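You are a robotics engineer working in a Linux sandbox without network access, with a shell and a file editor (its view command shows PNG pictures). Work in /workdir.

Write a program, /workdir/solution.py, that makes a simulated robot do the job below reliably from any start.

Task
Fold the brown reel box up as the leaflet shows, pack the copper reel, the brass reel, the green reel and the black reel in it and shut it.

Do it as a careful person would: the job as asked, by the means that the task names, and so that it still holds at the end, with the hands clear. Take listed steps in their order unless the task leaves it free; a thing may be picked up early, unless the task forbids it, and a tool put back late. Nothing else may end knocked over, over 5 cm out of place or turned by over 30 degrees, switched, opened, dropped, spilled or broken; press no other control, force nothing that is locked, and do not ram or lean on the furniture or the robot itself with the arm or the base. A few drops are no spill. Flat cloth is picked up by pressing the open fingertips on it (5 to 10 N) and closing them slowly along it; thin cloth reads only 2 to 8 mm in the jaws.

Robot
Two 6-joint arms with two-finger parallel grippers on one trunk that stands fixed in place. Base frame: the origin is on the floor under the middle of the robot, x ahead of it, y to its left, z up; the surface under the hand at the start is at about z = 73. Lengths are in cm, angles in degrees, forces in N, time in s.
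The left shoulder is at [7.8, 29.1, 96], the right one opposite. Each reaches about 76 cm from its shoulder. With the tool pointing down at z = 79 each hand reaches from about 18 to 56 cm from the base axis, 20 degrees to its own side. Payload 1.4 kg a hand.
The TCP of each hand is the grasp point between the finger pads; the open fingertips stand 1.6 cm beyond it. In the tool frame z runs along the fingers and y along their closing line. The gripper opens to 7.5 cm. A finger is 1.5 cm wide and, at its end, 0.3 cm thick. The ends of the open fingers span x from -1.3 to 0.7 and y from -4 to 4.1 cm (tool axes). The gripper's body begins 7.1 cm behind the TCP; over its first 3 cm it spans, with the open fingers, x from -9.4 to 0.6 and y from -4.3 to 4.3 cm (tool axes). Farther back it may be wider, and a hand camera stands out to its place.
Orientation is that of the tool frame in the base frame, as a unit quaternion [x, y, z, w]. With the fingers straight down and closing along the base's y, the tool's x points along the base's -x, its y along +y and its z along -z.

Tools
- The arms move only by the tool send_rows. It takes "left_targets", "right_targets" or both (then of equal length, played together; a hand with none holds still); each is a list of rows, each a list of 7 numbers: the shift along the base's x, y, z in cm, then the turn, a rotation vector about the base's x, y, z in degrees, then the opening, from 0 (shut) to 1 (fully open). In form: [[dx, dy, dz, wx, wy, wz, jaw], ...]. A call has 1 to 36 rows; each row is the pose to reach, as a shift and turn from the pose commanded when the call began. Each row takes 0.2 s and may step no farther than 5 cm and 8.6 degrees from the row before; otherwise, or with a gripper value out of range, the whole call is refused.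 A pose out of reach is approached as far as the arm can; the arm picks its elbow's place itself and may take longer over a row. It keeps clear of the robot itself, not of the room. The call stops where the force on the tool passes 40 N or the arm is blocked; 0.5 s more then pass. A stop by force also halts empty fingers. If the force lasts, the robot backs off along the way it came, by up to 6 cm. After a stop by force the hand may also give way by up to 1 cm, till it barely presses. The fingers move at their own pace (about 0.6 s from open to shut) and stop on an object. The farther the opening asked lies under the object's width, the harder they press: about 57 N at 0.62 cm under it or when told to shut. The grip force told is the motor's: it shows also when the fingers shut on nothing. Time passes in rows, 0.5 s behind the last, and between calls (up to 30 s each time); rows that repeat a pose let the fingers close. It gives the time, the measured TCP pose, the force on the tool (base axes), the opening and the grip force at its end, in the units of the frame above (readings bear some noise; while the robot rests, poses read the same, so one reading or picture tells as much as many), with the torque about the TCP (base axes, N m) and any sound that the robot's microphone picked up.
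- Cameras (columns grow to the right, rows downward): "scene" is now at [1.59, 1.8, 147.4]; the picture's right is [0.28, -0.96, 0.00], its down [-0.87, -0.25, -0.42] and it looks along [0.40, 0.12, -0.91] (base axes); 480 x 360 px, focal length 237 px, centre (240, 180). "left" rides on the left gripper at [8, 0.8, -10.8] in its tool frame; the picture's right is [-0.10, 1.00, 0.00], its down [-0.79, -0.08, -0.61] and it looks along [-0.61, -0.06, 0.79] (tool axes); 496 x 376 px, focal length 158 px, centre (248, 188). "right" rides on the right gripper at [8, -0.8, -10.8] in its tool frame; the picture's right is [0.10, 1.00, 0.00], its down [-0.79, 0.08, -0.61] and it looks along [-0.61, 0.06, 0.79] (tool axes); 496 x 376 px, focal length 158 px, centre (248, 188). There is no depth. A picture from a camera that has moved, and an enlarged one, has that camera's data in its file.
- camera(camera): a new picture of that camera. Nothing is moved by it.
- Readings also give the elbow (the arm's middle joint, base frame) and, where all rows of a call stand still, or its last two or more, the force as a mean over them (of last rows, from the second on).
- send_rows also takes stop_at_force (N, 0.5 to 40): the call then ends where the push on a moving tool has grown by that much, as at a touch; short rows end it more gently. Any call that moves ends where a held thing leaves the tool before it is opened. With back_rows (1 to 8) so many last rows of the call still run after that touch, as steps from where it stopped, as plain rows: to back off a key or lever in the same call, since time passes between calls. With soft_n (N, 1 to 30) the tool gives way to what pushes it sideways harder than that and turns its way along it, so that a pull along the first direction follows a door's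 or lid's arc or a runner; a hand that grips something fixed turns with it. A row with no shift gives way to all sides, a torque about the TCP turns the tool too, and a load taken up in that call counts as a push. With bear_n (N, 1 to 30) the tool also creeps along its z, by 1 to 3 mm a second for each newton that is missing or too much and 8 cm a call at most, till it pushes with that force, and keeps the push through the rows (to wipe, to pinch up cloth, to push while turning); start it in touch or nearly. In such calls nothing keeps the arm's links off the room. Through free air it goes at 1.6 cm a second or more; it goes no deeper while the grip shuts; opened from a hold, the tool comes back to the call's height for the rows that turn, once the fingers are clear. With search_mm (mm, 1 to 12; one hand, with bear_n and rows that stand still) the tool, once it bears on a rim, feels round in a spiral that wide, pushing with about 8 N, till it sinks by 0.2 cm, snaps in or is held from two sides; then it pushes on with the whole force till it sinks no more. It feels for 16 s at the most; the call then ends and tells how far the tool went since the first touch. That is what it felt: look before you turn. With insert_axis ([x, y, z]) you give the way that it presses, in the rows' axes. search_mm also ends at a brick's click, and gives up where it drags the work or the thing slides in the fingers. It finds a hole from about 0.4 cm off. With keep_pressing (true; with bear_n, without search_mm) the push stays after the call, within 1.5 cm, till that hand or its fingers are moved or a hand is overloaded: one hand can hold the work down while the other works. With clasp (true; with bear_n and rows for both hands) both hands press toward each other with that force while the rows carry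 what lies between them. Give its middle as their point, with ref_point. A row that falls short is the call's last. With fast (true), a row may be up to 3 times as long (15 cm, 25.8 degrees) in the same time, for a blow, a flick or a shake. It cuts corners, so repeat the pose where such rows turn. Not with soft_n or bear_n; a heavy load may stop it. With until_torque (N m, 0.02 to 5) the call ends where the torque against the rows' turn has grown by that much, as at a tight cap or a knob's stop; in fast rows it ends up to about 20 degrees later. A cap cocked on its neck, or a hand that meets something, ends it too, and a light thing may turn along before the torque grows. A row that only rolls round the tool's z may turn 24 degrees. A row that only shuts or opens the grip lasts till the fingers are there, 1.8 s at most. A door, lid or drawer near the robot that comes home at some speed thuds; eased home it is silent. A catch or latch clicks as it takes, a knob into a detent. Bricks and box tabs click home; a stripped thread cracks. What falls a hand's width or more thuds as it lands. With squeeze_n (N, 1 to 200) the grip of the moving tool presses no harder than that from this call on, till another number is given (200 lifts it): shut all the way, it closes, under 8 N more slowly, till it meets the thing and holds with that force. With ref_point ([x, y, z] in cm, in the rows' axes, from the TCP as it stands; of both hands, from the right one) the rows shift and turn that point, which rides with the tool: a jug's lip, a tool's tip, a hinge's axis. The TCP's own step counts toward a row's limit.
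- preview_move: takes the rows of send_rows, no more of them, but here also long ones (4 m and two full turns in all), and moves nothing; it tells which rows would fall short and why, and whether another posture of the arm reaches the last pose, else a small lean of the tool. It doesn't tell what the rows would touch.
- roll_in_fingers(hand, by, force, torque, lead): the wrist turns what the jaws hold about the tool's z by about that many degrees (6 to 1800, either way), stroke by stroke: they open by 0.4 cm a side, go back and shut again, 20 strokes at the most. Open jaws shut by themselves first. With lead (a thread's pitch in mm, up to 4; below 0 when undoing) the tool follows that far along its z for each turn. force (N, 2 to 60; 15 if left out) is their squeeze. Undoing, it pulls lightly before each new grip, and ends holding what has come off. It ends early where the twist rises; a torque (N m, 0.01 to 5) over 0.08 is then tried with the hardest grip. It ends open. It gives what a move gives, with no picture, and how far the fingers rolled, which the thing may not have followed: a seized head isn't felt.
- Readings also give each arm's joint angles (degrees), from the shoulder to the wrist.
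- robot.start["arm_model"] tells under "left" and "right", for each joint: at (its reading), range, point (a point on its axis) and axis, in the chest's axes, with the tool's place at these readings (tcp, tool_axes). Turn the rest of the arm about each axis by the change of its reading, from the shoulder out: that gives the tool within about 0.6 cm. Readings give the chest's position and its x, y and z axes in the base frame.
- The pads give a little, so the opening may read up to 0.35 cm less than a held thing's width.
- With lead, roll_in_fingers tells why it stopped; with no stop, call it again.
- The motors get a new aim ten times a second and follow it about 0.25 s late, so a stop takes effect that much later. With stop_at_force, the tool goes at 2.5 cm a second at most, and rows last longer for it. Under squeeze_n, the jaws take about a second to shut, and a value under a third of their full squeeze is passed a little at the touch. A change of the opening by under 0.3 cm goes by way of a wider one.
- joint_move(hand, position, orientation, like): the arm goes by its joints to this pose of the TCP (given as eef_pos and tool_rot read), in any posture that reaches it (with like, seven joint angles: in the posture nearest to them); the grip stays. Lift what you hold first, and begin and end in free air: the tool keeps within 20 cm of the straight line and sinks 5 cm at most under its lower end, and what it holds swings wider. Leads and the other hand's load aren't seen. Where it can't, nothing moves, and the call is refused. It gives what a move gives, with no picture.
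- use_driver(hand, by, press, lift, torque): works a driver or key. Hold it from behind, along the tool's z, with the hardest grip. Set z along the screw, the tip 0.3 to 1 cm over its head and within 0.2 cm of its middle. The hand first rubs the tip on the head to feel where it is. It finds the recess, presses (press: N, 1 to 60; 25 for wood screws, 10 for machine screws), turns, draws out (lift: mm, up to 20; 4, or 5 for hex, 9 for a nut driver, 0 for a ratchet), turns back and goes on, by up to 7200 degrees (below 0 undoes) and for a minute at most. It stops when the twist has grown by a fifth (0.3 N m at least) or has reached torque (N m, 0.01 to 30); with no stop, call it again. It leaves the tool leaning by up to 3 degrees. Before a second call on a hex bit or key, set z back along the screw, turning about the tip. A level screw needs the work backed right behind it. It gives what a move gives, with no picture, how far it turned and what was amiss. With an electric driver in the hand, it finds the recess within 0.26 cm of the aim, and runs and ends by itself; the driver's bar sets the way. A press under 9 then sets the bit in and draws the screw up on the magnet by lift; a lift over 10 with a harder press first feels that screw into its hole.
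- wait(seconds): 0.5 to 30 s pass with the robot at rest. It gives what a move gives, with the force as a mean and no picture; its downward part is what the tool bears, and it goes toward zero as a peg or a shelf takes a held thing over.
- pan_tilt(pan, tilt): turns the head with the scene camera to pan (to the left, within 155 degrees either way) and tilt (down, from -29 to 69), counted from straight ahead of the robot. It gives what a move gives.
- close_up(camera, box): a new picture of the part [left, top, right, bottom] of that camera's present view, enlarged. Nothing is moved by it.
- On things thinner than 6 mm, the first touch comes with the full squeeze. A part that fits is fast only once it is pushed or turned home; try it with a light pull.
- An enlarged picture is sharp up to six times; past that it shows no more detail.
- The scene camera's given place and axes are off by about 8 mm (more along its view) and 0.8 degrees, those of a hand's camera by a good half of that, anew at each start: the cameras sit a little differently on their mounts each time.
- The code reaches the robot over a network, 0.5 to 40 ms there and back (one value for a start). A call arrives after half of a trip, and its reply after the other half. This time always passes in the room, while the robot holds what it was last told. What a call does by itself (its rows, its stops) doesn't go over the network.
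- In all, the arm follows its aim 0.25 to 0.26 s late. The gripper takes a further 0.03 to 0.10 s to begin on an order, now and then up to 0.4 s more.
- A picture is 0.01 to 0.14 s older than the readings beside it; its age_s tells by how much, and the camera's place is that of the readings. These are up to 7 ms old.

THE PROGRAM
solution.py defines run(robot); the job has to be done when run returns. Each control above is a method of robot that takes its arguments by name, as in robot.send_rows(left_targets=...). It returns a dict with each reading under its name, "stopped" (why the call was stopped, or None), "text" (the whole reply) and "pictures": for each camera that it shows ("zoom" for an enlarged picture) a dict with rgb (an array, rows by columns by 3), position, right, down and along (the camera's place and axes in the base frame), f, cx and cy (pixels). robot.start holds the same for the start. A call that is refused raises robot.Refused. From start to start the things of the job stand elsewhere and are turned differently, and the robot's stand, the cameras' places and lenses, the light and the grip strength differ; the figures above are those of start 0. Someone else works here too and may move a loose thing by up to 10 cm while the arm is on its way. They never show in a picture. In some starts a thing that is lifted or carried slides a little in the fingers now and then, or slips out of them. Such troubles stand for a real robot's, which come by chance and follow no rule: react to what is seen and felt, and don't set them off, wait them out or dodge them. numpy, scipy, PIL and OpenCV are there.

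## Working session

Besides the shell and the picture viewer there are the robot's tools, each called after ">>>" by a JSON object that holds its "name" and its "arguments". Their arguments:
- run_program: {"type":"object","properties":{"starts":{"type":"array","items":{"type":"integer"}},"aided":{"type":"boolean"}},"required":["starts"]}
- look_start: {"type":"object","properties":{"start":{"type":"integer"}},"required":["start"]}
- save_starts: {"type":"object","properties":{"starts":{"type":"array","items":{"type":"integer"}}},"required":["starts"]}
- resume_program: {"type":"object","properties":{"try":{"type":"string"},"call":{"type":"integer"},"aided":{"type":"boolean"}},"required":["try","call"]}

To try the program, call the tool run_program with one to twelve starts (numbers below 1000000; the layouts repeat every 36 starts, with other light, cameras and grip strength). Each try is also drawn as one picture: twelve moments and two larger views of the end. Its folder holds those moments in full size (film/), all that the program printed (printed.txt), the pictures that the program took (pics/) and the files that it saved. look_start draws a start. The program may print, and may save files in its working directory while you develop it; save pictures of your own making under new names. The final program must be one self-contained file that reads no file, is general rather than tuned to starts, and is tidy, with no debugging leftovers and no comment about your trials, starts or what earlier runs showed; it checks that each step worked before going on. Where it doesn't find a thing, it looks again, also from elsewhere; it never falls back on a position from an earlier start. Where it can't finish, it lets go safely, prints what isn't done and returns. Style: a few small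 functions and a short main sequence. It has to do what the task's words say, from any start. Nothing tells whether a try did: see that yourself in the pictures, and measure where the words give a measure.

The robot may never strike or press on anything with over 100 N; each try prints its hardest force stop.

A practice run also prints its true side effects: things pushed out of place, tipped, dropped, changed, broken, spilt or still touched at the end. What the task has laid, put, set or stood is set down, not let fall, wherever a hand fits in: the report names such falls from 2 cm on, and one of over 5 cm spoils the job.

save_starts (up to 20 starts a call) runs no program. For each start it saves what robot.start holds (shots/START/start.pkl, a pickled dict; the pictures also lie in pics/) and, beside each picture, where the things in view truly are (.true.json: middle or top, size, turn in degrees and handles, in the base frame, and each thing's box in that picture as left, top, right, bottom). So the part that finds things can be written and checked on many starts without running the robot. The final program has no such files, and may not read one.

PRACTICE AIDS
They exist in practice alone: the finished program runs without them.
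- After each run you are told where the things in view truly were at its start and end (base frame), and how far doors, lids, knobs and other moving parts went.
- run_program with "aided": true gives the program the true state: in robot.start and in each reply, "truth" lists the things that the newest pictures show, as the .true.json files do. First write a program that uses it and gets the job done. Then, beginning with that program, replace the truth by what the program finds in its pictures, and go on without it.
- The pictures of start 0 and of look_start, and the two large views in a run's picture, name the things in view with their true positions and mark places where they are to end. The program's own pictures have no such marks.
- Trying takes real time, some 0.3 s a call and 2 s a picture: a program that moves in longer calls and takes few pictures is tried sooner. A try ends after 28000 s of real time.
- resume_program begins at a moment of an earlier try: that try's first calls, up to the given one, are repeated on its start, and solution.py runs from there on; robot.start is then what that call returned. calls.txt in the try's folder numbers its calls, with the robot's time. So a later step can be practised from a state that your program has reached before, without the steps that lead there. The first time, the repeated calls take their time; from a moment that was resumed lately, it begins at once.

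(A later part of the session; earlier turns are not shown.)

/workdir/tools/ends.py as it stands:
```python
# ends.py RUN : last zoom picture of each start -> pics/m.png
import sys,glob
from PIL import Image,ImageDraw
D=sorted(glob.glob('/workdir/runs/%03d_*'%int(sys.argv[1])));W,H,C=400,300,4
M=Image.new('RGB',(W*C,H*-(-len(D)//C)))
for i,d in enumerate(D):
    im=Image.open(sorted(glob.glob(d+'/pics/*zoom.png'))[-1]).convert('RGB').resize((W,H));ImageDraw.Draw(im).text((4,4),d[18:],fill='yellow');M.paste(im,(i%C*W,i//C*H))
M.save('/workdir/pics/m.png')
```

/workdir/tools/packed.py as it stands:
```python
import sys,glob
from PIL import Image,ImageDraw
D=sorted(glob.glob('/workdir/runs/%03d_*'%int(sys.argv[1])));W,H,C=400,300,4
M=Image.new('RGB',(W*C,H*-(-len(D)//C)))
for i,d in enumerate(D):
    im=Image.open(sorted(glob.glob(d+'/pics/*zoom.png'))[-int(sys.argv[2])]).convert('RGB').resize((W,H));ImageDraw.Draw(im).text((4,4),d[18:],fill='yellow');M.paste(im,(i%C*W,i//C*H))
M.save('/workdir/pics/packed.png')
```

>>> {"name": "run_program", "arguments": {"starts": [216968,905455,461569,190435,900964,942494,87018,165868,731098,730516,526929,151605]}}

```text
start 216968: the program ran to its end; ended at 477 s after 249 calls; force stops 0; side effects: none; picture: runs/109_start216968/film.png
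truly, at the start (base frame, cm): brown reel box middle [37.4, -7.3, 73.1], turned -93.0 degrees; copper reel middle [27.9, -41.5, 74.0], turned -28.0 degrees; brown reel box inside top [37.6, -7.3, 73.3], turned -93.0 degrees; brass reel middle [29.5, 16.7, 74.0], turned -161.0 degrees; green reel middle [40.2, -26.4, 74.0], turned 72.0 degrees; black reel middle [42.7, 14.2, 74.0], turned -88.0 degrees; brown reel box left front ear middle [28.9, 4.9, 73.1], turned to -0.0 degrees (shut 90.0, open 0.0); brown reel box left side middle [38.1, 4.4, 73.1], turned to 0.0 degrees (shut 90.0, open 0.0); brown reel box right side middle [36.7, -19.0, 73.1], turned to 0.0 degrees (shut 90.0, open 0.0); brown reel box right front ear middle [27.5, -18.4, 73.1], turned to -0.0 degrees (shut 90.0, open 0.0); brown reel box left back ear middle [47.3, 3.8, 73.1], turned to 0.0 degrees (shut 90.0, open 0.0); brown reel box front wall middle [28.2, -6.7, 73.1], turned to -0.0 degrees (shut 90.0, open 0.0); brown reel box wall top middle [25.3, -6.6, 73.1], turned to -0.0 degrees (shut 90.0, open 0.0); brown reel box right back ear middle [45.9, -19.5, 73.1], turned to 0.0 degrees (shut 90.0, open 0.0); brown reel box inner wall middle [22.5, -6.4, 73.1], turned to -0.0 degrees (shut 90.0, open 0.0); brown reel box back wall middle [46.6, -7.8, 73.1], turned to -0.0 degrees (shut 90.0, open 0.0)
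truly, at the end (base frame, cm): brown reel box middle [35.7, -2.2, 73.1], turned 7.0 degrees; copper reel middle [40.5, -4.3, 74.3], turned 8.0 degrees; brass reel middle [30.8, 0.1, 74.3], turned -20.0 degrees; green reel middle [36.9, 0.9, 74.3], turned 168.0 degrees; black reel middle [34.3, -4.5, 74.3], turned 8.0 degrees; wire guide middle [38.5, -67.5, 74.8], turned -90.0 degrees; clamp bar middle [31.5, -72.0, 73.6], turned 0.0 degrees; wire guide middle [38.5, -73.0, 74.8], turned -90.0 degrees; slide block middle [53.0, -43.5, 73.8], turned 0.0 degrees; axle pin middle [39.4, -79.5, 76.3], turned -90.0 degrees; steel thumb nut middle [31.5, -80.5, 73.7], turned -90.0 degrees; axle pin middle [43.2, -79.5, 76.3], turned -90.0 degrees; axle pin middle [47.0, -79.5, 76.3], turned -90.0 degrees; pin rack middle [47.0, -79.5, 74.3], turned -90.0 degrees; axle pin middle [50.8, -79.5, 76.3], turned -90.0 degrees; axle pin middle [54.6, -79.5, 76.3], turned -90.0 degrees
truly, parts that move: brown reel box left front ear turns from 90 (shut) to 0 (open) degrees: -0 at the start, -23.1 to 143.3 on the way, 89.6 at the end; brown reel box left side turns from 90 (shut) to 0 (open) degrees: 0 at the start, 0 to 144.6 on the way, 89 at the end; brown reel box right side turns from 90 (shut) to 0 (open) degrees: 0 at the start, 0 to 142.5 on the way, 89 at the end; brown reel box right front ear turns from 90 (shut) to 0 (open) degrees: -0 at the start, -17.4 to 140.9 on the way, 89.6 at the end; brown reel box left back ear turns from 90 (shut) to 0 (open) degrees: 0 at the start, -23 to 152.6 on the way, 89.6 at the end; brown reel box front wall turns from 90 (shut) to 0 (open) degrees: -0 at the start, -0 to 90.3 on the way, 89.5 at the end; brown reel box wall top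 turns from 90 (shut) to 0 (open) degrees: -0 at the start, -0 to 90 on the way, 84.9 at the end; brown reel box right back ear turns from 90 (shut) to 0 (open) degrees: 0 at the start, -17.3 to 152.5 on the way, 89.6 at the end
The box is folded, packed and shut.

start 905455: the program ran to its end; ended at 538 s after 283 calls; force stops 0; side effects: none; picture: runs/109_start905455/film.png
truly, at the start (base frame, cm): brown reel box middle [37.8, -0.4, 73.1], turned -76.0 degrees; copper reel middle [62.3, -14.9, 74.0], turned 14.0 degrees; brown reel box inside top [37.9, -0.3, 73.3], turned -76.0 degrees; brass reel middle [28.5, 25.5, 74.0], turned -179.0 degrees; green reel middle [48.1, -18.9, 74.0], turned -169.0 degrees; black reel middle [60.6, 24.1, 74.0], turned 5.0 degrees; wire guide middle [33.5, -57.5, 74.8], turned -90.0 degrees; wire guide middle [33.5, -63.0, 74.8], turned -90.0 degrees; clamp bar middle [26.5, -62.0, 73.6], turned 0.0 degrees; axle pin middle [34.4, -69.5, 76.3], turned -90.0 degrees; axle pin middle [38.2, -69.5, 76.3], turned -90.0 degrees; axle pin middle [42.0, -69.5, 76.3], turned -90.0 degrees; brown reel box left side middle [35.0, 11.0, 73.1], turned to 0.0 degrees (shut 90.0, open 0.0); axle pin middle [45.8, -69.5, 76.3], turned -90.0 degrees; brown reel box left front ear middle [26.0, 8.8, 73.1], turned to -0.0 degrees (shut 90.0, open 0.0); pin rack middle [42.0, -69.5, 74.3], turned -90.0 degrees
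truly, at the end (base frame, cm): brown reel box middle [35.7, -2.8, 73.1], turned 9.0 degrees; black reel middle [34.7, -4.8, 74.3], turned 102.0 degrees; wire guide middle [33.5, -57.5, 74.8], turned -90.0 degrees; wire guide middle [33.5, -63.0, 74.8], turned -90.0 degrees; clamp bar middle [26.5, -62.0, 73.6], turned 0.0 degrees; axle pin middle [34.4, -69.5, 76.3], turned -90.0 degrees; axle pin middle [38.2, -69.5, 76.3], turned -90.0 degrees; steel thumb nut middle [26.5, -70.5, 73.7], turned -90.0 degrees; axle pin middle [42.0, -69.5, 76.3], turned -90.0 degrees; pin rack middle [42.0, -69.5, 74.3], turned -90.0 degrees; axle pin middle [45.8, -69.5, 76.3], turned -90.0 degrees; slide block middle [48.0, -33.5, 73.8], turned 0.0 degrees; grooved roller middle [33.0, -77.5, 73.7], turned -90.0 degrees; grooved roller middle [41.6, -77.5, 73.7], turned -90.0 degrees; grooved roller middle [50.2, -77.5, 73.7], turned -90.0 degrees; grooved roller middle [37.3, -84.1, 73.7], turned -90.0 degrees
truly, parts that move: brown reel box left side turns from 90 (shut) to 0 (open) degrees: 0 at the start, 0 to 143.3 on the way, 90 at the end; brown reel box left front ear turns from 90 (shut) to 0 (open) degrees: -0 at the start, -19.4 to 141.4 on the way, 89.6 at the end; brown reel box right front ear turns from 90 (shut) to 0 (open) degrees: -0 at the start, -30.1 to 143.6 on the way, 89.6 at the end; brown reel box right side turns from 90 (shut) to 0 (open) degrees: 0 at the start, 0 to 147.4 on the way, 89.3 at the end; brown reel box left back ear turns from 90 (shut) to 0 (open) degrees: 0 at the start, -19.4 to 152.7 on the way, 89.5 at the end; brown reel box front wall turns from 90 (shut) to 0 (open) degrees: -0 at the start, -0 to 90.3 on the way, 89.4 at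 the end; brown reel box wall top turns from 90 (shut) to 0 (open) degrees: -0 at the start, -0 to 91.7 on the way, 87 at the end; brown reel box inner wall turns from 90 (shut) to 0 (open) degrees: -0 at the start, -0 to 111.2 on the way, 92.2 at the end
The box is folded, packed and shut.

start 461569: the program ran to its end; ended at 482 s after 256 calls; force stops 0; side effects: none; picture: runs/109_start461569/film.png
truly, at the start (base frame, cm): brown reel box middle [34.9, -4.5, 73.1], turned -83.0 degrees; copper reel middle [31.4, -38.3, 74.0], turned -14.0 degrees; brown reel box inside top [35.1, -4.5, 73.3], turned -83.0 degrees; brass reel middle [32.4, 15.6, 74.0], turned -79.0 degrees; green reel middle [46.7, -29.7, 74.0], turned 2.0 degrees; black reel middle [43.8, 14.9, 74.0], turned 82.0 degrees; brown reel box left front ear middle [24.3, 6.0, 73.1], turned to -0.0 degrees (shut 90.0, open 0.0); brown reel box left side middle [33.4, 7.1, 73.1], turned to 0.0 degrees (shut 90.0, open 0.0); brown reel box front wall middle [25.8, -5.6, 73.1], turned to -0.0 degrees (shut 90.0, open 0.0); brown reel box wall top middle [22.9, -6.0, 73.1], turned to -0.0 degrees (shut 90.0, open 0.0); brown reel box inner wall middle [20.1, -6.4, 73.1], turned to -0.0 degrees (shut 90.0, open 0.0); brown reel box left back ear middle [42.5, 8.3, 73.1], turned to 0.0 degrees (shut 90.0, open 0.0); brown reel box right front ear middle [27.2, -17.3, 73.1], turned to -0.0 degrees (shut 90.0, open 0.0); brown reel box right side middle [36.4, -16.1, 73.1], turned to 0.0 degrees (shut 90.0, open 0.0); brown reel box back wall middle [44.1, -3.3, 73.1], turned to -0.0 degrees (shut 90.0, open 0.0); brown reel box right back ear middle [45.5, -14.9, 73.1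], turned to 0.0 degrees (shut 90.0, open 0.0)
truly, at the end (base frame, cm): brown reel box middle [35.8, -2.5, 73.1], turned 9.0 degrees; black reel middle [34.8, -4.5, 74.3], turned 179.0 degrees; slide block middle [43.0, -43.5, 73.8], turned 0.0 degrees; wire guide middle [28.5, -67.5, 74.8], turned -90.0 degrees; wire guide middle [28.5, -73.0, 74.8], turned -90.0 degrees; clamp bar middle [21.5, -72.0, 73.6], turned 0.0 degrees; axle pin middle [29.4, -79.5, 76.3], turned -90.0 degrees; axle pin middle [33.2, -79.5, 76.3], turned -90.0 degrees; axle pin middle [37.0, -79.5, 76.3], turned -90.0 degrees; pin rack middle [37.0, -79.5, 74.3], turned -90.0 degrees; axle pin middle [40.8, -79.5, 76.3], turned -90.0 degrees; steel thumb nut middle [21.5, -80.5, 73.7], turned -90.0 degrees; axle pin middle [44.6, -79.5, 76.3], turned -90.0 degrees; grooved roller middle [28.0, -87.5, 73.7], turned -90.0 degrees; grooved roller middle [36.6, -87.5, 73.7], turned -90.0 degrees; leaflet middle [65.9, -70.0, 86.3], turned -90.0 degrees
truly, parts that move: brown reel box left front ear turns from 90 (shut) to 0 (open) degrees: -0 at the start, -24.4 to 141.9 on the way, 89.6 at the end; brown reel box left side turns from 90 (shut) to 0 (open) degrees: 0 at the start, 0 to 145.1 on the way, 89 at the end; brown reel box front wall turns from 90 (shut) to 0 (open) degrees: -0 at the start, -0 to 90.4 on the way, 89.4 at the end; brown reel box wall top turns from 90 (shut) to 0 (open) degrees: -0 at the start, -0 to 90.9 on the way, 85.9 at the end; brown reel box inner wall turns from 90 (shut) to 0 (open) degrees: -0 at the start, -0 to 110.6 on the way, 93.3 at the end; brown reel box left back ear turns from 90 (shut) to 0 (open) degrees: 0 at the start, -24.4 to 152.2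 on the way, 89.4 at the end; brown reel box right front ear turns from 90 (shut) to 0 (open) degrees: -0 at the start, -24.4 to 140.7 on the way, 89.6 at the end; brown reel box right side turns from 90 (shut) to 0 (open) degrees: 0 at the start, 0 to 145.1 on the way, 89.2 at the end
The box is folded, packed and shut.

start 190435: the program ran to its end; ended at 461 s after 242 calls; force stops 0; side effects: none; picture: runs/109_start190435/film.png
truly, at the start (base frame, cm): brown reel box middle [33.4, 7.2, 73.1], turned -90.0 degrees; copper reel middle [43.1, -14.0, 74.0], turned 5.0 degrees; brown reel box inside top [33.6, 7.2, 73.3], turned -90.0 degrees; brass reel middle [32.7, 30.6, 74.0], turned 81.0 degrees; green reel middle [38.8, -26.8, 74.0], turned 173.0 degrees; black reel middle [43.6, 29.7, 74.0], turned 39.0 degrees; brown reel box right side middle [33.3, -4.5, 73.1], turned to 0.0 degrees (shut 90.0, open 0.0); brown reel box right front ear middle [24.1, -4.5, 73.1], turned to -0.0 degrees (shut 90.0, open 0.0); brown reel box right back ear middle [42.5, -4.5, 73.1], turned to 0.0 degrees (shut 90.0, open 0.0); brown reel box front wall middle [24.2, 7.2, 73.1], turned to -0.0 degrees (shut 90.0, open 0.0); brown reel box back wall middle [42.6, 7.2, 73.1], turned to -0.0 degrees (shut 90.0, open 0.0); brown reel box wall top middle [21.3, 7.3, 73.1], turned to -0.0 degrees (shut 90.0, open 0.0); brown reel box right lid wing middle [51.6, -3.5, 73.1], turned to 0.0 degrees (shut 90.0, open 0.0); brown reel box inner wall middle [18.4, 7.3, 73.1], turned to -0.0 degrees (shut 90.0, open 0.0); slide block middle [48.0, -28.5, 73.8], turned 0.0 degrees; brown reel box lid middle [51.3, 7.1, 73.1], turned to -0.0 degrees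 (shut 90.0, open 0.0)
truly, at the end (base frame, cm): brown reel box middle [36.1, -1.5, 73.1], turned 8.0 degrees; black reel middle [34.9, -3.9, 74.3], turned 138.0 degrees; wire guide middle [33.5, -52.5, 74.8], turned -90.0 degrees; wire guide middle [33.5, -58.0, 74.8], turned -90.0 degrees; clamp bar middle [26.5, -57.0, 73.6], turned 0.0 degrees; axle pin middle [34.4, -64.5, 76.3], turned -90.0 degrees; axle pin middle [38.2, -64.5, 76.3], turned -90.0 degrees; steel thumb nut middle [26.5, -65.5, 73.7], turned -90.0 degrees; axle pin middle [42.0, -64.5, 76.3], turned -90.0 degrees; pin rack middle [42.0, -64.5, 74.3], turned -90.0 degrees; grooved roller middle [33.0, -72.5, 73.7], turned -90.0 degrees; grooved roller middle [41.6, -72.5, 73.7], turned -90.0 degrees; slide block middle [48.0, -28.5, 73.8], turned 0.0 degrees; grooved roller middle [37.3, -79.1, 73.7], turned -90.0 degrees; grooved roller middle [50.2, -72.5, 73.7], turned -90.0 degrees; grooved roller middle [45.9, -79.1, 73.7], turned -90.0 degrees
truly, parts that move: brown reel box right side turns from 90 (shut) to 0 (open) degrees: 0 at the start, 0 to 142 on the way, 89.1 at the end; brown reel box right front ear turns from 90 (shut) to 0 (open) degrees: -0 at the start, -15.7 to 140.9 on the way, 89.6 at the end; brown reel box right back ear turns from 90 (shut) to 0 (open) degrees: 0 at the start, -15.6 to 152.6 on the way, 89.5 at the end; brown reel box front wall turns from 90 (shut) to 0 (open) degrees: -0 at the start, -0 to 90.7 on the way, 89.5 at the end; brown reel box back wall turns from 90 (shut) to 0 (open) degrees: -0 at the start, -5.1 to 90.5 on the way, 88.9 at the end; brown reel box wall top turns from 90 (shut) to 0 (open) degrees: -0 at the start, -0 to 89.9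 on the way, 82 at the end; brown reel box right lid wing turns from 90 (shut) to 0 (open) degrees: 0 at the start, 0 to 166.9 on the way, 94.1 at the end; brown reel box inner wall turns from 90 (shut) to 0 (open) degrees: -0 at the start, -0 to 124.6 on the way, 97.1 at the end
The box is folded, packed and shut.

start 900964: the program ran to its end; ended at 509 s after 269 calls; force stops 0; side effects: none; picture: runs/109_start900964/film.png
truly, at the start (base frame, cm): brown reel box middle [32.2, -4.1, 73.1], turned -56.0 degrees; copper reel middle [26.0, -33.2, 74.0], turned 6.0 degrees; brown reel box inside top [32.4, -4.0, 73.3], turned -56.0 degrees; brass reel middle [35.1, 22.9, 74.0], turned -139.0 degrees; green reel middle [49.5, -21.1, 74.0], turned -134.0 degrees; black reel middle [56.4, 17.3, 74.0], turned 165.0 degrees; brown reel box right side middle [38.9, -13.8, 73.1], turned to 0.0 degrees (shut 90.0, open 0.0); brown reel box right front ear middle [31.2, -19.0, 73.1], turned to -0.0 degrees (shut 90.0, open 0.0); brown reel box front wall middle [24.6, -9.3, 73.1], turned to -0.0 degrees (shut 90.0, open 0.0); brown reel box right back ear middle [46.4, -8.6, 73.1], turned to 0.0 degrees (shut 90.0, open 0.0); brown reel box wall top middle [22.2, -11.0, 73.1], turned to -0.0 degrees (shut 90.0, open 0.0); brown reel box inner wall middle [19.9, -12.6, 73.1], turned to -0.0 degrees (shut 90.0, open 0.0); brown reel box left side middle [25.6, 5.5, 73.1], turned to 0.0 degrees (shut 90.0, open 0.0); brown reel box left back ear middle [33.2, 10.7, 73.1], turned to 0.0 degrees (shut 90.0, open 0.0); brown reel box back wall middle [39.9, 1.1, 73.1], turned to -0.0 degrees (shut 90.0, open 0.0); brown reel box left front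 ear middle [18.0, 0.3, 73.1], turned to -0.0 degrees (shut 90.0, open 0.0)
truly, at the end (base frame, cm): brown reel box middle [35.9, -1.6, 73.1], turned 8.0 degrees; black reel middle [34.6, -3.4, 74.3], turned -98.0 degrees; wire guide middle [33.5, -62.5, 74.8], turned -90.0 degrees; clamp bar middle [26.5, -67.0, 73.6], turned 0.0 degrees; wire guide middle [33.5, -68.0, 74.8], turned -90.0 degrees; slide block middle [48.0, -38.5, 73.8], turned 0.0 degrees; axle pin middle [34.4, -74.5, 76.3], turned -90.0 degrees; axle pin middle [38.2, -74.5, 76.3], turned -90.0 degrees; steel thumb nut middle [26.5, -75.5, 73.7], turned -90.0 degrees; axle pin middle [42.0, -74.5, 76.3], turned -90.0 degrees; pin rack middle [42.0, -74.5, 74.3], turned -90.0 degrees; axle pin middle [45.8, -74.5, 76.3], turned -90.0 degrees; axle pin middle [49.6, -74.5, 76.3], turned -90.0 degrees; grooved roller middle [33.0, -82.5, 73.7], turned -90.0 degrees; grooved roller middle [41.6, -82.5, 73.7], turned -90.0 degrees; grooved roller middle [50.2, -82.5, 73.7], turned -90.0 degrees
truly, parts that move: brown reel box right side turns from 90 (shut) to 0 (open) degrees: 0 at the start, 0 to 147.2 on the way, 89.7 at the end; brown reel box right front ear turns from 90 (shut) to 0 (open) degrees: -0 at the start, -29.4 to 142.4 on the way, 89.6 at the end; brown reel box front wall turns from 90 (shut) to 0 (open) degrees: -0 at the start, -0 to 90.3 on the way, 89.5 at the end; brown reel box right back ear turns from 90 (shut) to 0 (open) degrees: 0 at the start, -29.3 to 150.3 on the way, 89.5 at the end; brown reel box wall top turns from 90 (shut) to 0 (open) degrees: -0 at the start, -0 to 90.7 on the way, 84.9 at the end; brown reel box inner wall turns from 90 (shut) to 0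 (open) degrees: -0 at the start, -0 to 110.7 on the way, 94.4 at the end; brown reel box left side turns from 90 (shut) to 0 (open) degrees: 0 at the start, 0 to 142.8 on the way, 89 at the end; brown reel box left back ear turns from 90 (shut) to 0 (open) degrees: 0 at the start, -18 to 152.4 on the way, 89.7 at the end
The box is folded, packed and shut.

start 942494: the program ran to its end; ended at 522 s after 277 calls; force stops 0; side effects: none; picture: runs/109_start942494/film.png
truly, at the start (base frame, cm): brown reel box middle [33.9, -2.8, 73.1], turned -93.0 degrees; copper reel middle [25.5, -20.6, 74.0], turned -168.0 degrees; brown reel box inside top [34.1, -2.8, 73.3], turned -93.0 degrees; brass reel middle [31.4, 18.9, 74.0], turned -160.0 degrees; green reel middle [37.7, -21.8, 74.0], turned -170.0 degrees; black reel middle [49.8, 19.7, 74.0], turned -74.0 degrees; brown reel box right side middle [33.3, -14.5, 73.1], turned to 0.0 degrees (shut 90.0, open 0.0); brown reel box right back ear middle [42.5, -14.9, 73.1], turned to 0.0 degrees (shut 90.0, open 0.0); brown reel box right front ear middle [24.1, -14.0, 73.1], turned to -0.0 degrees (shut 90.0, open 0.0); brown reel box left side middle [34.5, 8.9, 73.1], turned to 0.0 degrees (shut 90.0, open 0.0); brown reel box left front ear middle [25.2, 9.4, 73.1], turned to -0.0 degrees (shut 90.0, open 0.0); brown reel box right lid wing middle [51.6, -14.3, 73.1], turned to 0.0 degrees (shut 90.0, open 0.0); brown reel box back wall middle [43.1, -3.3, 73.1], turned to -0.0 degrees (shut 90.0, open 0.0); brown reel box front wall middle [24.7, -2.3, 73.1], turned to -0.0 degrees (shut 90.0, open 0.0); brown reel box left back ear middle [43.6, 8.4, 73.1], turned to 0.0 degrees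 (shut 90.0, open 0.0); brown reel box wall top middle [21.8, -2.2, 73.1], turned to -0.0 degrees (shut 90.0, open 0.0)
truly, at the end (base frame, cm): brown reel box middle [36.0, -2.4, 73.1], turned 8.0 degrees; black reel middle [34.9, -4.3, 74.3], turned 23.0 degrees; wire guide middle [33.5, -62.5, 74.8], turned -90.0 degrees; clamp bar middle [26.5, -67.0, 73.6], turned 0.0 degrees; wire guide middle [33.5, -68.0, 74.8], turned -90.0 degrees; slide block middle [48.0, -38.5, 73.8], turned 0.0 degrees; axle pin middle [34.4, -74.5, 76.3], turned -90.0 degrees; axle pin middle [38.2, -74.5, 76.3], turned -90.0 degrees; steel thumb nut middle [26.5, -75.5, 73.7], turned -90.0 degrees; axle pin middle [42.0, -74.5, 76.3], turned -90.0 degrees; pin rack middle [42.0, -74.5, 74.3], turned -90.0 degrees; axle pin middle [45.8, -74.5, 76.3], turned -90.0 degrees; axle pin middle [49.6, -74.5, 76.3], turned -90.0 degrees; grooved roller middle [33.0, -82.5, 73.7], turned -90.0 degrees; grooved roller middle [41.6, -82.5, 73.7], turned -90.0 degrees; grooved roller middle [50.2, -82.5, 73.7], turned -90.0 degrees
truly, parts that move: brown reel box right side turns from 90 (shut) to 0 (open) degrees: 0 at the start, 0 to 147.5 on the way, 89.7 at the end; brown reel box right back ear turns from 90 (shut) to 0 (open) degrees: 0 at the start, -30.3 to 152.3 on the way, 89.5 at the end; brown reel box right front ear turns from 90 (shut) to 0 (open) degrees: -0 at the start, -30.3 to 138.5 on the way, 89.6 at the end; brown reel box left side turns from 90 (shut) to 0 (open) degrees: 0 at the start, 0 to 143.6 on the way, 89.1 at the end; brown reel box left front ear turns from 90 (shut) to 0 (open) degrees: -0 at the start, -20.3 to 141.6 on the way, 89.6 at the end;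 brown reel box right lid wing turns from 90 (shut) to 0 (open) degrees: 0 at the start, 0 to 171.7 on the way, 97.1 at the end; brown reel box back wall turns from 90 (shut) to 0 (open) degrees: -0 at the start, -4.5 to 90.5 on the way, 88.3 at the end; brown reel box front wall turns from 90 (shut) to 0 (open) degrees: -0 at the start, -0 to 90.3 on the way, 89.5 at the end
The box is folded, packed and shut.

start 87018: the program ran to its end; ended at 525 s after 286 calls; force stops 0; side effects: none; picture: runs/109_start87018/film.png
truly, at the start (base frame, cm): brown reel box middle [32.9, 2.4, 73.1], turned -70.0 degrees; copper reel middle [39.7, -13.8, 74.0], turned 41.0 degrees; brown reel box inside top [33.0, 2.4, 73.3], turned -70.0 degrees; brass reel middle [37.1, 28.5, 74.0], turned 4.0 degrees; green reel middle [47.8, -17.0, 74.0], turned -65.0 degrees; black reel middle [29.4, 29.9, 74.0], turned 38.0 degrees; brown reel box left back ear middle [37.5, 16.5, 73.1], turned to 0.0 degrees (shut 90.0, open 0.0); brown reel box left lid wing middle [46.4, 18.5, 73.1], turned to 0.0 degrees (shut 90.0, open 0.0); brown reel box left side middle [28.9, 13.4, 73.1], turned to 0.0 degrees (shut 90.0, open 0.0); brown reel box back wall middle [41.5, 5.5, 73.1], turned to -0.0 degrees (shut 90.0, open 0.0); wire guide middle [28.5, -52.5, 74.8], turned -90.0 degrees; brown reel box lid middle [49.7, 8.5, 73.1], turned to -0.0 degrees (shut 90.0, open 0.0); brown reel box left front ear middle [20.2, 10.2, 73.1], turned to -0.0 degrees (shut 90.0, open 0.0); wire guide middle [28.5, -58.0, 74.8], turned -90.0 degrees; brown reel box lid flap middle [57.5, 11.3, 73.1], turned to 0.0 degrees (shut 90.0, open 0.0); clamp bar middle [21.5,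 -57.0, 73.6], turned 0.0 degrees
truly, at the end (base frame, cm): brown reel box middle [36.1, -2.1, 73.1], turned 8.0 degrees; black reel middle [35.0, -4.3, 74.3], turned -180.0 degrees; wire guide middle [28.5, -52.5, 74.8], turned -90.0 degrees; wire guide middle [28.5, -58.0, 74.8], turned -90.0 degrees; clamp bar middle [21.5, -57.0, 73.6], turned 0.0 degrees; axle pin middle [29.4, -64.5, 76.3], turned -90.0 degrees; axle pin middle [33.2, -64.5, 76.3], turned -90.0 degrees; axle pin middle [37.0, -64.5, 76.3], turned -90.0 degrees; pin rack middle [37.0, -64.5, 74.3], turned -90.0 degrees; axle pin middle [40.8, -64.5, 76.3], turned -90.0 degrees; steel thumb nut middle [21.5, -65.5, 73.7], turned -90.0 degrees; axle pin middle [44.6, -64.5, 76.3], turned -90.0 degrees; grooved roller middle [28.0, -72.5, 73.7], turned -90.0 degrees; grooved roller middle [36.6, -72.5, 73.7], turned -90.0 degrees; slide block middle [43.0, -28.5, 73.8], turned 0.0 degrees; grooved roller middle [45.2, -72.5, 73.7], turned -90.0 degrees
truly, parts that move: brown reel box left back ear turns from 90 (shut) to 0 (open) degrees: 0 at the start, -22.2 to 150.8 on the way, 89.6 at the end; brown reel box left lid wing turns from 90 (shut) to 0 (open) degrees: 0 at the start, 0 to 169.6 on the way, 95.7 at the end; brown reel box left side turns from 90 (shut) to 0 (open) degrees: 0 at the start, 0 to 144.3 on the way, 88.9 at the end; brown reel box back wall turns from 90 (shut) to 0 (open) degrees: -0 at the start, -7.3 to 90.5 on the way, 87.4 at the end; brown reel box lid turns from 90 (shut) to 0 (open) degrees: -0 at the start, -7.9 to 91 on the way, 91 at the end; brown reel box left front ear turns from 90 (shut) to 0 (open) degrees: -0 at the start, -22.2 to 142.9 on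 the way, 89.6 at the end; brown reel box lid flap turns from 90 (shut) to 0 (open) degrees: 0 at the start, 0 to 103.2 on the way, 88.5 at the end; brown reel box right front ear turns from 90 (shut) to 0 (open) degrees: -0 at the start, -20 to 141.7 on the way, 89.6 at the end
The box is folded, packed and shut.

start 165868: the program ran to its end; ended at 520 s after 281 calls; force stops 0; side effects: none; picture: runs/109_start165868/film.png
truly, at the start (base frame, cm): brown reel box middle [42.7, -4.4, 73.1], turned -110.0 degrees; copper reel middle [37.8, -29.7, 74.0], turned 90.0 degrees; brown reel box inside top [42.9, -4.4, 73.3], turned -110.0 degrees; brass reel middle [57.4, 14.5, 74.0], turned 80.0 degrees; green reel middle [60.3, -34.7, 74.0], turned -9.0 degrees; black reel middle [48.1, 15.8, 74.0], turned 81.0 degrees; brown reel box right side middle [38.7, -15.4, 73.1], turned to 0.0 degrees (shut 90.0, open 0.0); brown reel box right front ear middle [30.0, -12.2, 73.1], turned to -0.0 degrees (shut 90.0, open 0.0); brown reel box right back ear middle [47.3, -18.5, 73.1], turned to 0.0 degrees (shut 90.0, open 0.0); brown reel box front wall middle [34.0, -1.2, 73.1], turned to -0.0 degrees (shut 90.0, open 0.0); brown reel box wall top middle [31.3, -0.2, 73.1], turned to -0.0 degrees (shut 90.0, open 0.0); brown reel box inner wall middle [28.6, 0.7, 73.1], turned to -0.0 degrees (shut 90.0, open 0.0); brown reel box right lid wing middle [56.2, -20.5, 73.1], turned to 0.0 degrees (shut 90.0, open 0.0); brown reel box back wall middle [51.4, -7.5, 73.1], turned to -0.0 degrees (shut 90.0, open 0.0); brown reel box lid middle [59.6, -10.5, 73.1], turned to -0.0 degrees (shut 90.0, open 0.0); slide block middle [58.0, -43.5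, 73.8], turned 0.0 degrees
truly, at the end (base frame, cm): brown reel box middle [36.0, -2.3, 73.1], turned 6.0 degrees; brass reel middle [31.2, -0.1, 74.3], turned 176.0 degrees; green reel middle [37.1, 0.6, 74.3], turned 87.0 degrees; black reel middle [34.5, -4.6, 74.3], turned 177.0 degrees; wire guide middle [43.5, -67.5, 74.8], turned -90.0 degrees; clamp bar middle [36.5, -72.0, 73.6], turned 0.0 degrees; wire guide middle [43.5, -73.0, 74.8], turned -90.0 degrees; slide block middle [58.0, -43.5, 73.8], turned 0.0 degrees; steel thumb nut middle [36.5, -80.5, 73.7], turned -90.0 degrees; axle pin middle [44.4, -79.5, 76.3], turned -90.0 degrees; axle pin middle [48.2, -79.5, 76.3], turned -90.0 degrees; axle pin middle [52.0, -79.5, 76.3], turned -90.0 degrees; pin rack middle [52.0, -79.5, 74.3], turned -90.0 degrees; axle pin middle [55.8, -79.5, 76.3], turned -90.0 degrees; grooved roller middle [43.0, -87.5, 73.7], turned -90.0 degrees; brown reel box wall top middle [36.8, -8.6, 78.3], turned to 83.2 degrees (shut 90.0, open 0.0)
truly, parts that move: brown reel box right side turns from 90 (shut) to 0 (open) degrees: 0 at the start, 0 to 144.8 on the way, 89 at the end; brown reel box right front ear turns from 90 (shut) to 0 (open) degrees: -0 at the start, -23.5 to 141.8 on the way, 89.6 at the end; brown reel box right back ear turns from 90 (shut) to 0 (open) degrees: 0 at the start, -23.5 to 153.2 on the way, 91.8 at the end; brown reel box front wall turns from 90 (shut) to 0 (open) degrees: -0 at the start, -0 to 90.3 on the way, 89.5 at the end; brown reel box wall top turns from 90 (shut) to 0 (open) degrees: -0 at the start, -0 to 89.6 on the way, 83.2 at the end; brown reel box inner wall turns from 90 (shut) to 0 (open) degrees: -0 at the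 start, -0 to 108.5 on the way, 95.9 at the end; brown reel box right lid wing turns from 90 (shut) to 0 (open) degrees: 0 at the start, 0 to 171.1 on the way, 96.7 at the end; brown reel box back wall turns from 90 (shut) to 0 (open) degrees: -0 at the start, -6.7 to 90.5 on the way, 89.4 at the end
The box is folded, packed and shut.

start 731098: the program ran to its end; ended at 517 s after 270 calls; force stops 0; side effects: none; picture: runs/109_start731098/film.png
truly, at the start (base frame, cm): brown reel box middle [40.7, -12.3, 73.1], turned -82.0 degrees; copper reel middle [36.6, -30.2, 74.0], turned 90.0 degrees; brown reel box inside top [40.9, -12.3, 73.3], turned -82.0 degrees; brass reel middle [33.7, 13.3, 74.0], turned 60.0 degrees; green reel middle [60.0, -33.3, 74.0], turned -90.0 degrees; black reel middle [59.3, 14.8, 74.0], turned -158.0 degrees; brown reel box right front ear middle [33.1, -25.1, 73.1], turned to -0.0 degrees (shut 90.0, open 0.0); brown reel box wall top middle [28.7, -13.9, 73.1], turned to -0.0 degrees (shut 90.0, open 0.0); brown reel box front wall middle [31.6, -13.5, 73.1], turned to -0.0 degrees (shut 90.0, open 0.0); brown reel box right side middle [42.3, -23.9, 73.1], turned to 0.0 degrees (shut 90.0, open 0.0); brown reel box inner wall middle [25.9, -14.3, 73.1], turned to -0.0 degrees (shut 90.0, open 0.0); brown reel box right back ear middle [51.4, -22.6, 73.1], turned to 0.0 degrees (shut 90.0, open 0.0); brown reel box left front ear middle [29.9, -1.9, 73.1], turned to -0.0 degrees (shut 90.0, open 0.0); brown reel box back wall middle [49.8, -11.0, 73.1], turned to -0.0 degrees (shut 90.0, open 0.0); brown reel box left side middle [39.1, -0.7, 73.1], turned to 0.0 degrees (shut 90.0, open 0.0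); slide block middle [53.0, -43.5, 73.8], turned 0.0 degrees
truly, at the end (base frame, cm): black reel middle [34.8, -4.4, 74.3], turned -62.0 degrees; wire guide middle [38.5, -67.5, 74.8], turned -90.0 degrees; clamp bar middle [31.5, -72.0, 73.6], turned 0.0 degrees; wire guide middle [38.5, -73.0, 74.8], turned -90.0 degrees; slide block middle [53.0, -43.5, 73.8], turned 0.0 degrees; axle pin middle [39.4, -79.5, 76.3], turned -90.0 degrees; steel thumb nut middle [31.5, -80.5, 73.7], turned -90.0 degrees; axle pin middle [43.2, -79.5, 76.3], turned -90.0 degrees; axle pin middle [47.0, -79.5, 76.3], turned -90.0 degrees; pin rack middle [47.0, -79.5, 74.3], turned -90.0 degrees; axle pin middle [50.8, -79.5, 76.3], turned -90.0 degrees; axle pin middle [54.6, -79.5, 76.3], turned -90.0 degrees; grooved roller middle [38.0, -87.5, 73.7], turned -90.0 degrees; brown reel box wall top middle [36.4, -8.5, 78.3], turned to 86.4 degrees (shut 90.0, open 0.0); brown reel box front wall middle [36.5, -8.8, 75.7], turned to 89.4 degrees (shut 90.0, open 0.0)
truly, parts that move: brown reel box right front ear turns from 90 (shut) to 0 (open) degrees: -0 at the start, -27.9 to 135.1 on the way, 89.6 at the end; brown reel box wall top turns from 90 (shut) to 0 (open) degrees: -0 at the start, -0 to 91.5 on the way, 86.4 at the end; brown reel box front wall turns from 90 (shut) to 0 (open) degrees: -0 at the start, -0 to 90.3 on the way, 89.4 at the end; brown reel box right side turns from 90 (shut) to 0 (open) degrees: 0 at the start, 0 to 146.6 on the way, 89.4 at the end; brown reel box inner wall turns from 90 (shut) to 0 (open) degrees: -0 at the start, -0 to 111 on the way, 92.8 at the end; brown reel box right back ear turns from 90 (shut) to 0 (open) degrees: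 0 at the start, -27.9 to 152.5 on the way, 89.5 at the end; brown reel box left front ear turns from 90 (shut) to 0 (open) degrees: -0 at the start, -23.6 to 142.4 on the way, 89.6 at the end; brown reel box back wall turns from 90 (shut) to 0 (open) degrees: -0 at the start, -6.1 to 90.5 on the way, 87.8 at the end
The box is folded, packed and shut.

start 730516: the program ran to its end; ended at 532 s after 279 calls; force stops 1, the hardest at 40 N; side effects: none; picture: runs/109_start730516/film.png
truly, at the start (base frame, cm): brown reel box middle [40.8, 13.1, 73.1], turned -111.0 degrees; copper reel middle [54.3, -12.9, 74.0], turned -12.0 degrees; brown reel box inside top [40.9, 13.1, 73.3], turned -111.0 degrees; brass reel middle [26.5, 31.3, 74.0], turned -26.0 degrees; green reel middle [27.5, -22.7, 74.0], turned -21.0 degrees; black reel middle [49.8, 31.9, 74.0], turned -64.0 degrees; brown reel box left front ear middle [36.3, 27.3, 73.1], turned to -0.0 degrees (shut 90.0, open 0.0); brown reel box front wall middle [32.2, 16.4, 73.1], turned to -0.0 degrees (shut 90.0, open 0.0); brown reel box wall top middle [29.5, 17.4, 73.1], turned to 0.0 degrees (shut 90.0, open 0.0); brown reel box left side middle [44.9, 24.1, 73.1], turned to -0.0 degrees (shut 90.0, open 0.0); brown reel box inner wall middle [26.8, 18.4, 73.1], turned to 0.0 degrees (shut 90.0, open 0.0); brown reel box right side middle [36.7, 2.2, 73.1], turned to -0.0 degrees (shut 90.0, open 0.0); brown reel box right front ear middle [28.0, 5.4, 73.1], turned to -0.0 degrees (shut 90.0, open 0.0); brown reel box right back ear middle [45.2, -1.1, 73.1], turned to 0.0 degrees (shut 90.0, open 0.0); brown reel box left back ear middle [53.5, 20.8, 73.1], turned to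 0.0 degrees (shut 90.0, open 0.0); brown reel box back wall middle [49.4, 9.9, 73.2], turned to 0.0 degrees (shut 90.0, open 0.0)
truly, at the end (base frame, cm): brown reel box middle [36.1, -1.8, 73.1], turned 8.0 degrees; black reel middle [34.8, -3.8, 74.3], turned 34.0 degrees; wire guide middle [33.5, -52.5, 74.8], turned -90.0 degrees; wire guide middle [33.5, -58.0, 74.8], turned -90.0 degrees; clamp bar middle [26.5, -57.0, 73.6], turned 0.0 degrees; axle pin middle [34.4, -64.5, 76.3], turned -90.0 degrees; axle pin middle [38.2, -64.5, 76.3], turned -90.0 degrees; steel thumb nut middle [26.5, -65.5, 73.7], turned -90.0 degrees; axle pin middle [42.0, -64.5, 76.3], turned -90.0 degrees; pin rack middle [42.0, -64.5, 74.3], turned -90.0 degrees; grooved roller middle [33.0, -72.5, 73.7], turned -90.0 degrees; grooved roller middle [41.6, -72.5, 73.7], turned -90.0 degrees; slide block middle [48.0, -28.5, 73.8], turned 0.0 degrees; grooved roller middle [37.3, -79.1, 73.7], turned -90.0 degrees; grooved roller middle [50.2, -72.5, 73.7], turned -90.0 degrees; grooved roller middle [45.9, -79.1, 73.7], turned -90.0 degrees
truly, parts that move: brown reel box left front ear turns from 90 (shut) to 0 (open) degrees: -0 at the start, -24 to 144 on the way, 89.6 at the end; brown reel box front wall turns from 90 (shut) to 0 (open) degrees: -0 at the start, -0 to 90.4 on the way, 89.4 at the end; brown reel box wall top turns from 90 (shut) to 0 (open) degrees: 0 at the start, 0 to 91.9 on the way, 86 at the end; brown reel box left side turns from 90 (shut) to 0 (open) degrees: -0 at the start, -0 to 145 on the way, 89.1 at the end; brown reel box inner wall turns from 90 (shut) to 0 (open) degrees: 0 at the start, 0 to 110.2 on the way, 93.2 at the end; brown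 reel box right side turns from 90 (shut) to 0 (open) degrees: -0 at the start, -0.1 to 150.2 on the way, 89.8 at the end; brown reel box right front ear turns from 90 (shut) to 0 (open) degrees: -0 at the start, -41.3 to 141 on the way, 89.6 at the end; brown reel box right back ear turns from 90 (shut) to 0 (open) degrees: 0 at the start, -41.3 to 152.4 on the way, 89.5 at the end
Could not fold the left side up: stopped in row 8 (left hand): the force on the tool passed its limit at 40 N (the readings are from after the stop); the commanded pose is now the measured one.
The box is folded, packed and shut.

start 526929: the program ran to its end; ended at 517 s after 269 calls; force stops 0; side effects: none; picture: runs/109_start526929/film.png
truly, at the start (base frame, cm): brown reel box middle [44.4, 9.7, 73.1], turned -116.0 degrees; copper reel middle [32.9, -13.0, 74.0], turned 169.0 degrees; brown reel box inside top [44.6, 9.6, 73.3], turned -116.0 degrees; brass reel middle [50.4, 33.5, 74.0], turned 40.0 degrees; green reel middle [56.9, -15.3, 74.0], turned -157.0 degrees; black reel middle [35.4, 29.1, 74.0], turned 18.0 degrees; brown reel box inner wall middle [31.0, 16.3, 73.1], turned to -0.0 degrees (shut 90.0, open 0.0); brown reel box wall top middle [33.5, 15.0, 73.1], turned to -0.0 degrees (shut 90.0, open 0.0); brown reel box front wall middle [36.1, 13.7, 73.1], turned to -0.0 degrees (shut 90.0, open 0.0); brown reel box right front ear middle [31.0, 3.2, 73.1], turned to -0.0 degrees (shut 90.0, open 0.0); brown reel box right side middle [39.3, -0.8, 73.1], turned to 0.0 degrees (shut 90.0, open 0.0); brown reel box left front ear middle [41.2, 24.3, 73.1], turned to -0.0 degrees (shut 90.0, open 0.0); brown reel box right back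 ear middle [47.5, -4.8, 73.1], turned to 0.0 degrees (shut 90.0, open 0.0); brown reel box left side middle [49.5, 20.2, 73.1], turned to 0.0 degrees (shut 90.0, open 0.0); brown reel box back wall middle [52.7, 5.7, 73.1], turned to -0.0 degrees (shut 90.0, open 0.0); brown reel box left back ear middle [57.8, 16.2, 73.1], turned to 0.0 degrees (shut 90.0, open 0.0)
truly, at the end (base frame, cm): brown reel box middle [36.1, -2.0, 73.1], turned 8.0 degrees; copper reel middle [40.9, -3.3, 74.3], turned -92.0 degrees; brown reel box inside top [36.1, -1.8, 73.3], turned 8.0 degrees; brass reel middle [31.0, 0.7, 74.3], turned 138.0 degrees; green reel middle [36.9, 1.1, 74.3], turned -58.0 degrees; black reel middle [34.9, -3.9, 74.3], turned 116.0 degrees; clamp bar middle [36.5, -57.0, 73.6], turned 0.0 degrees; wire guide middle [43.5, -52.5, 74.8], turned -90.0 degrees; wire guide middle [43.5, -58.0, 74.8], turned -90.0 degrees; steel thumb nut middle [36.5, -65.5, 73.7], turned -90.0 degrees; axle pin middle [44.4, -64.5, 76.3], turned -90.0 degrees; grooved roller middle [43.0, -72.5, 73.7], turned -90.0 degrees; pin rack middle [52.0, -64.5, 74.3], turned -90.0 degrees; grooved roller middle [51.6, -72.5, 73.7], turned -90.0 degrees; grooved roller middle [47.3, -79.1, 73.7], turned -90.0 degrees; slide block middle [58.0, -28.5, 73.8], turned 0.0 degrees
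truly, parts that move: brown reel box inner wall turns from 90 (shut) to 0 (open) degrees: -0 at the start, -0 to 109.7 on the way, 93.2 at the end; brown reel box wall top turns from 90 (shut) to 0 (open) degrees: -0 at the start, -0 to 91.5 on the way, 85.9 at the end; brown reel box front wall turns from 90 (shut) to 0 (open) degrees: -0 at the start, -0 to 90.4 on the way, 89.4 at the end; brown reel box right front ear turns from 90 (shut) to 0 (open) degrees: -0 at the start, -30 to 140.9 on the way, 89.6 at the end; brown reel box right side turns from 90 (shut) to 0 (open) degrees: 0 at the start, -0.1 to 147.4 on the way, 89.2 at the end; brown reel box left front ear turns from 90 (shut) to 0 (open) degrees: -0 at the start, -12.1 to 142 on the way, 89.6 at the end; brown reel box right back ear turns from 90 (shut) to 0 (open) degrees: 0 at the start, -29.9 to 152.6 on the way, 89.5 at the end; brown reel box left side turns from 90 (shut) to 0 (open) degrees: 0 at the start, 0 to 140.4 on the way, 89.3 at the end
The box is folded, packed and shut.

start 151605: the program ran to its end; ended at 508 s after 263 calls; force stops 0; side effects: none; picture: runs/109_start151605/film.png
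truly, at the start (base frame, cm): brown reel box middle [43.2, 2.5, 73.1], turned -65.0 degrees; copper reel middle [32.5, -26.4, 74.0], turned -74.0 degrees; brown reel box inside top [43.4, 2.5, 73.3], turned -65.0 degrees; brass reel middle [33.9, 27.1, 74.0], turned -16.0 degrees; green reel middle [52.4, -17.7, 74.0], turned 27.0 degrees; black reel middle [69.5, 23.3, 74.0], turned -130.0 degrees; brown reel box left front ear middle [29.9, 9.2, 73.1], turned to -0.0 degrees (shut 90.0, open 0.0); brown reel box left side middle [38.3, 13.1, 73.1], turned to 0.0 degrees (shut 90.0, open 0.0); brown reel box front wall middle [34.8, -1.4, 73.1], turned to -0.0 degrees (shut 90.0, open 0.0); brown reel box wall top middle [32.2, -2.6, 73.1], turned to -0.0 degrees (shut 90.0, open 0.0); brown reel box inner wall middle [29.6, -3.8, 73.1], turned to -0.0 degrees (shut 90.0, open 0.0); brown reel box left back ear middle [46.7, 16.9, 73.1], turned to 0.0 degrees (shut 90.0, open 0.0); clamp bar middle [36.5, -62.0, 73.6], turned 0.0 degrees; wire guide middle [43.5, -57.5, 74.8], turned -90.0 degrees; brown reel box back wall middle [51.6, 6.3, 73.1], turned to -0.0 degrees (shut 90.0, open 0.0); wire guide middle [43.5, -63.0, 74.8], turned -90.0 degrees
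truly, at the end (base frame, cm): black reel middle [34.7, -3.8, 74.3], turned -33.0 degrees; clamp bar middle [36.5, -62.0, 73.6], turned 0.0 degrees; wire guide middle [43.5, -57.5, 74.8], turned -90.0 degrees; wire guide middle [43.5, -63.0, 74.8], turned -90.0 degrees; steel thumb nut middle [36.5, -70.5, 73.7], turned -90.0 degrees; axle pin middle [44.4, -69.5, 76.3], turned -90.0 degrees; pin rack middle [52.0, -69.5, 74.3], turned -90.0 degrees; grooved roller middle [43.0, -77.5, 73.7], turned -90.0 degrees; slide block middle [58.0, -33.5, 73.8], turned 0.0 degrees; grooved roller middle [51.6, -77.5, 73.7], turned -90.0 degrees; grooved roller middle [47.3, -84.1, 73.7], turned -90.0 degrees; brown reel box wall top middle [36.5, -8.1, 78.3], turned to 85.7 degrees (shut 90.0, open 0.0)
truly, parts that move: brown reel box left front ear turns from 90 (shut) to 0 (open) degrees: -0 at the start, -23.2 to 141.7 on the way, 89.6 at the end; brown reel box left side turns from 90 (shut) to 0 (open) degrees: 0 at the start, 0 to 144.7 on the way, 89 at the end; brown reel box front wall turns from 90 (shut) to 0 (open) degrees: -0 at the start, -0 to 90.3 on the way, 89.4 at the end; brown reel box wall top turns from 90 (shut) to 0 (open) degrees: -0 at the start, -0.1 to 91.9 on the way, 85.7 at the end; brown reel box inner wall turns from 90 (shut) to 0 (open) degrees: -0 at the start, -0 to 109.7 on the way, 93.5 at the end; brown reel box left back ear turns from 90 (shut) to 0 (open) degrees: 0 at the start, -23.1 to 152.5 on the way, 89.5 at the end; brown reel box back wall turns from 90 (shut) to 0 (open) degrees: -0 at the start, -7.4 to 90.5 on the way, 88.4 at the end; brown reel box right front ear turns from 90 (shut) to 0 (open) degrees: -0 at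 the start, -28.7 to 142.3 on the way, 89.6 at the end
The box is folded, packed and shut.
```

```bash
cd /workdir && python3 tools/ends.py 109; python3 tools/packed.py 109 3; python3 - <<'E'
import glob,re
for d in sorted(glob.glob('runs/109_*')):
    s=''.join({'send_rows':'s','joint_move':'j','close_up':'c','wait':'w','camera':'k','pan_tilt':'p'}.get(l.split()[3],'?') for l in open(d+'/calls.txt') if l[0].isdigit())
    head=s[:[m.start() for m in re.finditer('w',s)][1]]
    print(d[5:],'pinches',len(re.findall('sssssjc|ssssjjsjc',head)),'stops',s.count('jj'),'waits',s.count('w'))
    if '730516' in d: print(head, s.index('jj'))
E
cmp solution.py runs/109_start730516/solution.py && echo same
```

```text
109_start151605 pinches 3 stops 0 waits 13
109_start165868 pinches 4 stops 0 waits 12
109_start190435 pinches 2 stops 0 waits 12
109_start216968 pinches 3 stops 0 waits 12
109_start461569 pinches 4 stops 0 waits 12
109_start526929 pinches 2 stops 0 waits 13
109_start730516 pinches 4 stops 1 waits 13
pkscccskkskkskkskkskkscccscsksssssjsccssssscssjjsssscsssssjcssswssccsssssjcsssssjcsssssjcsss 46
109_start731098 pinches 4 stops 0 waits 13
109_start87018 pinches 4 stops 0 waits 13
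109_start900964 pinches 2 stops 0 waits 13
109_start905455 pinches 4 stops 0 waits 13
109_start942494 pinches 4 stops 0 waits 13
same
```

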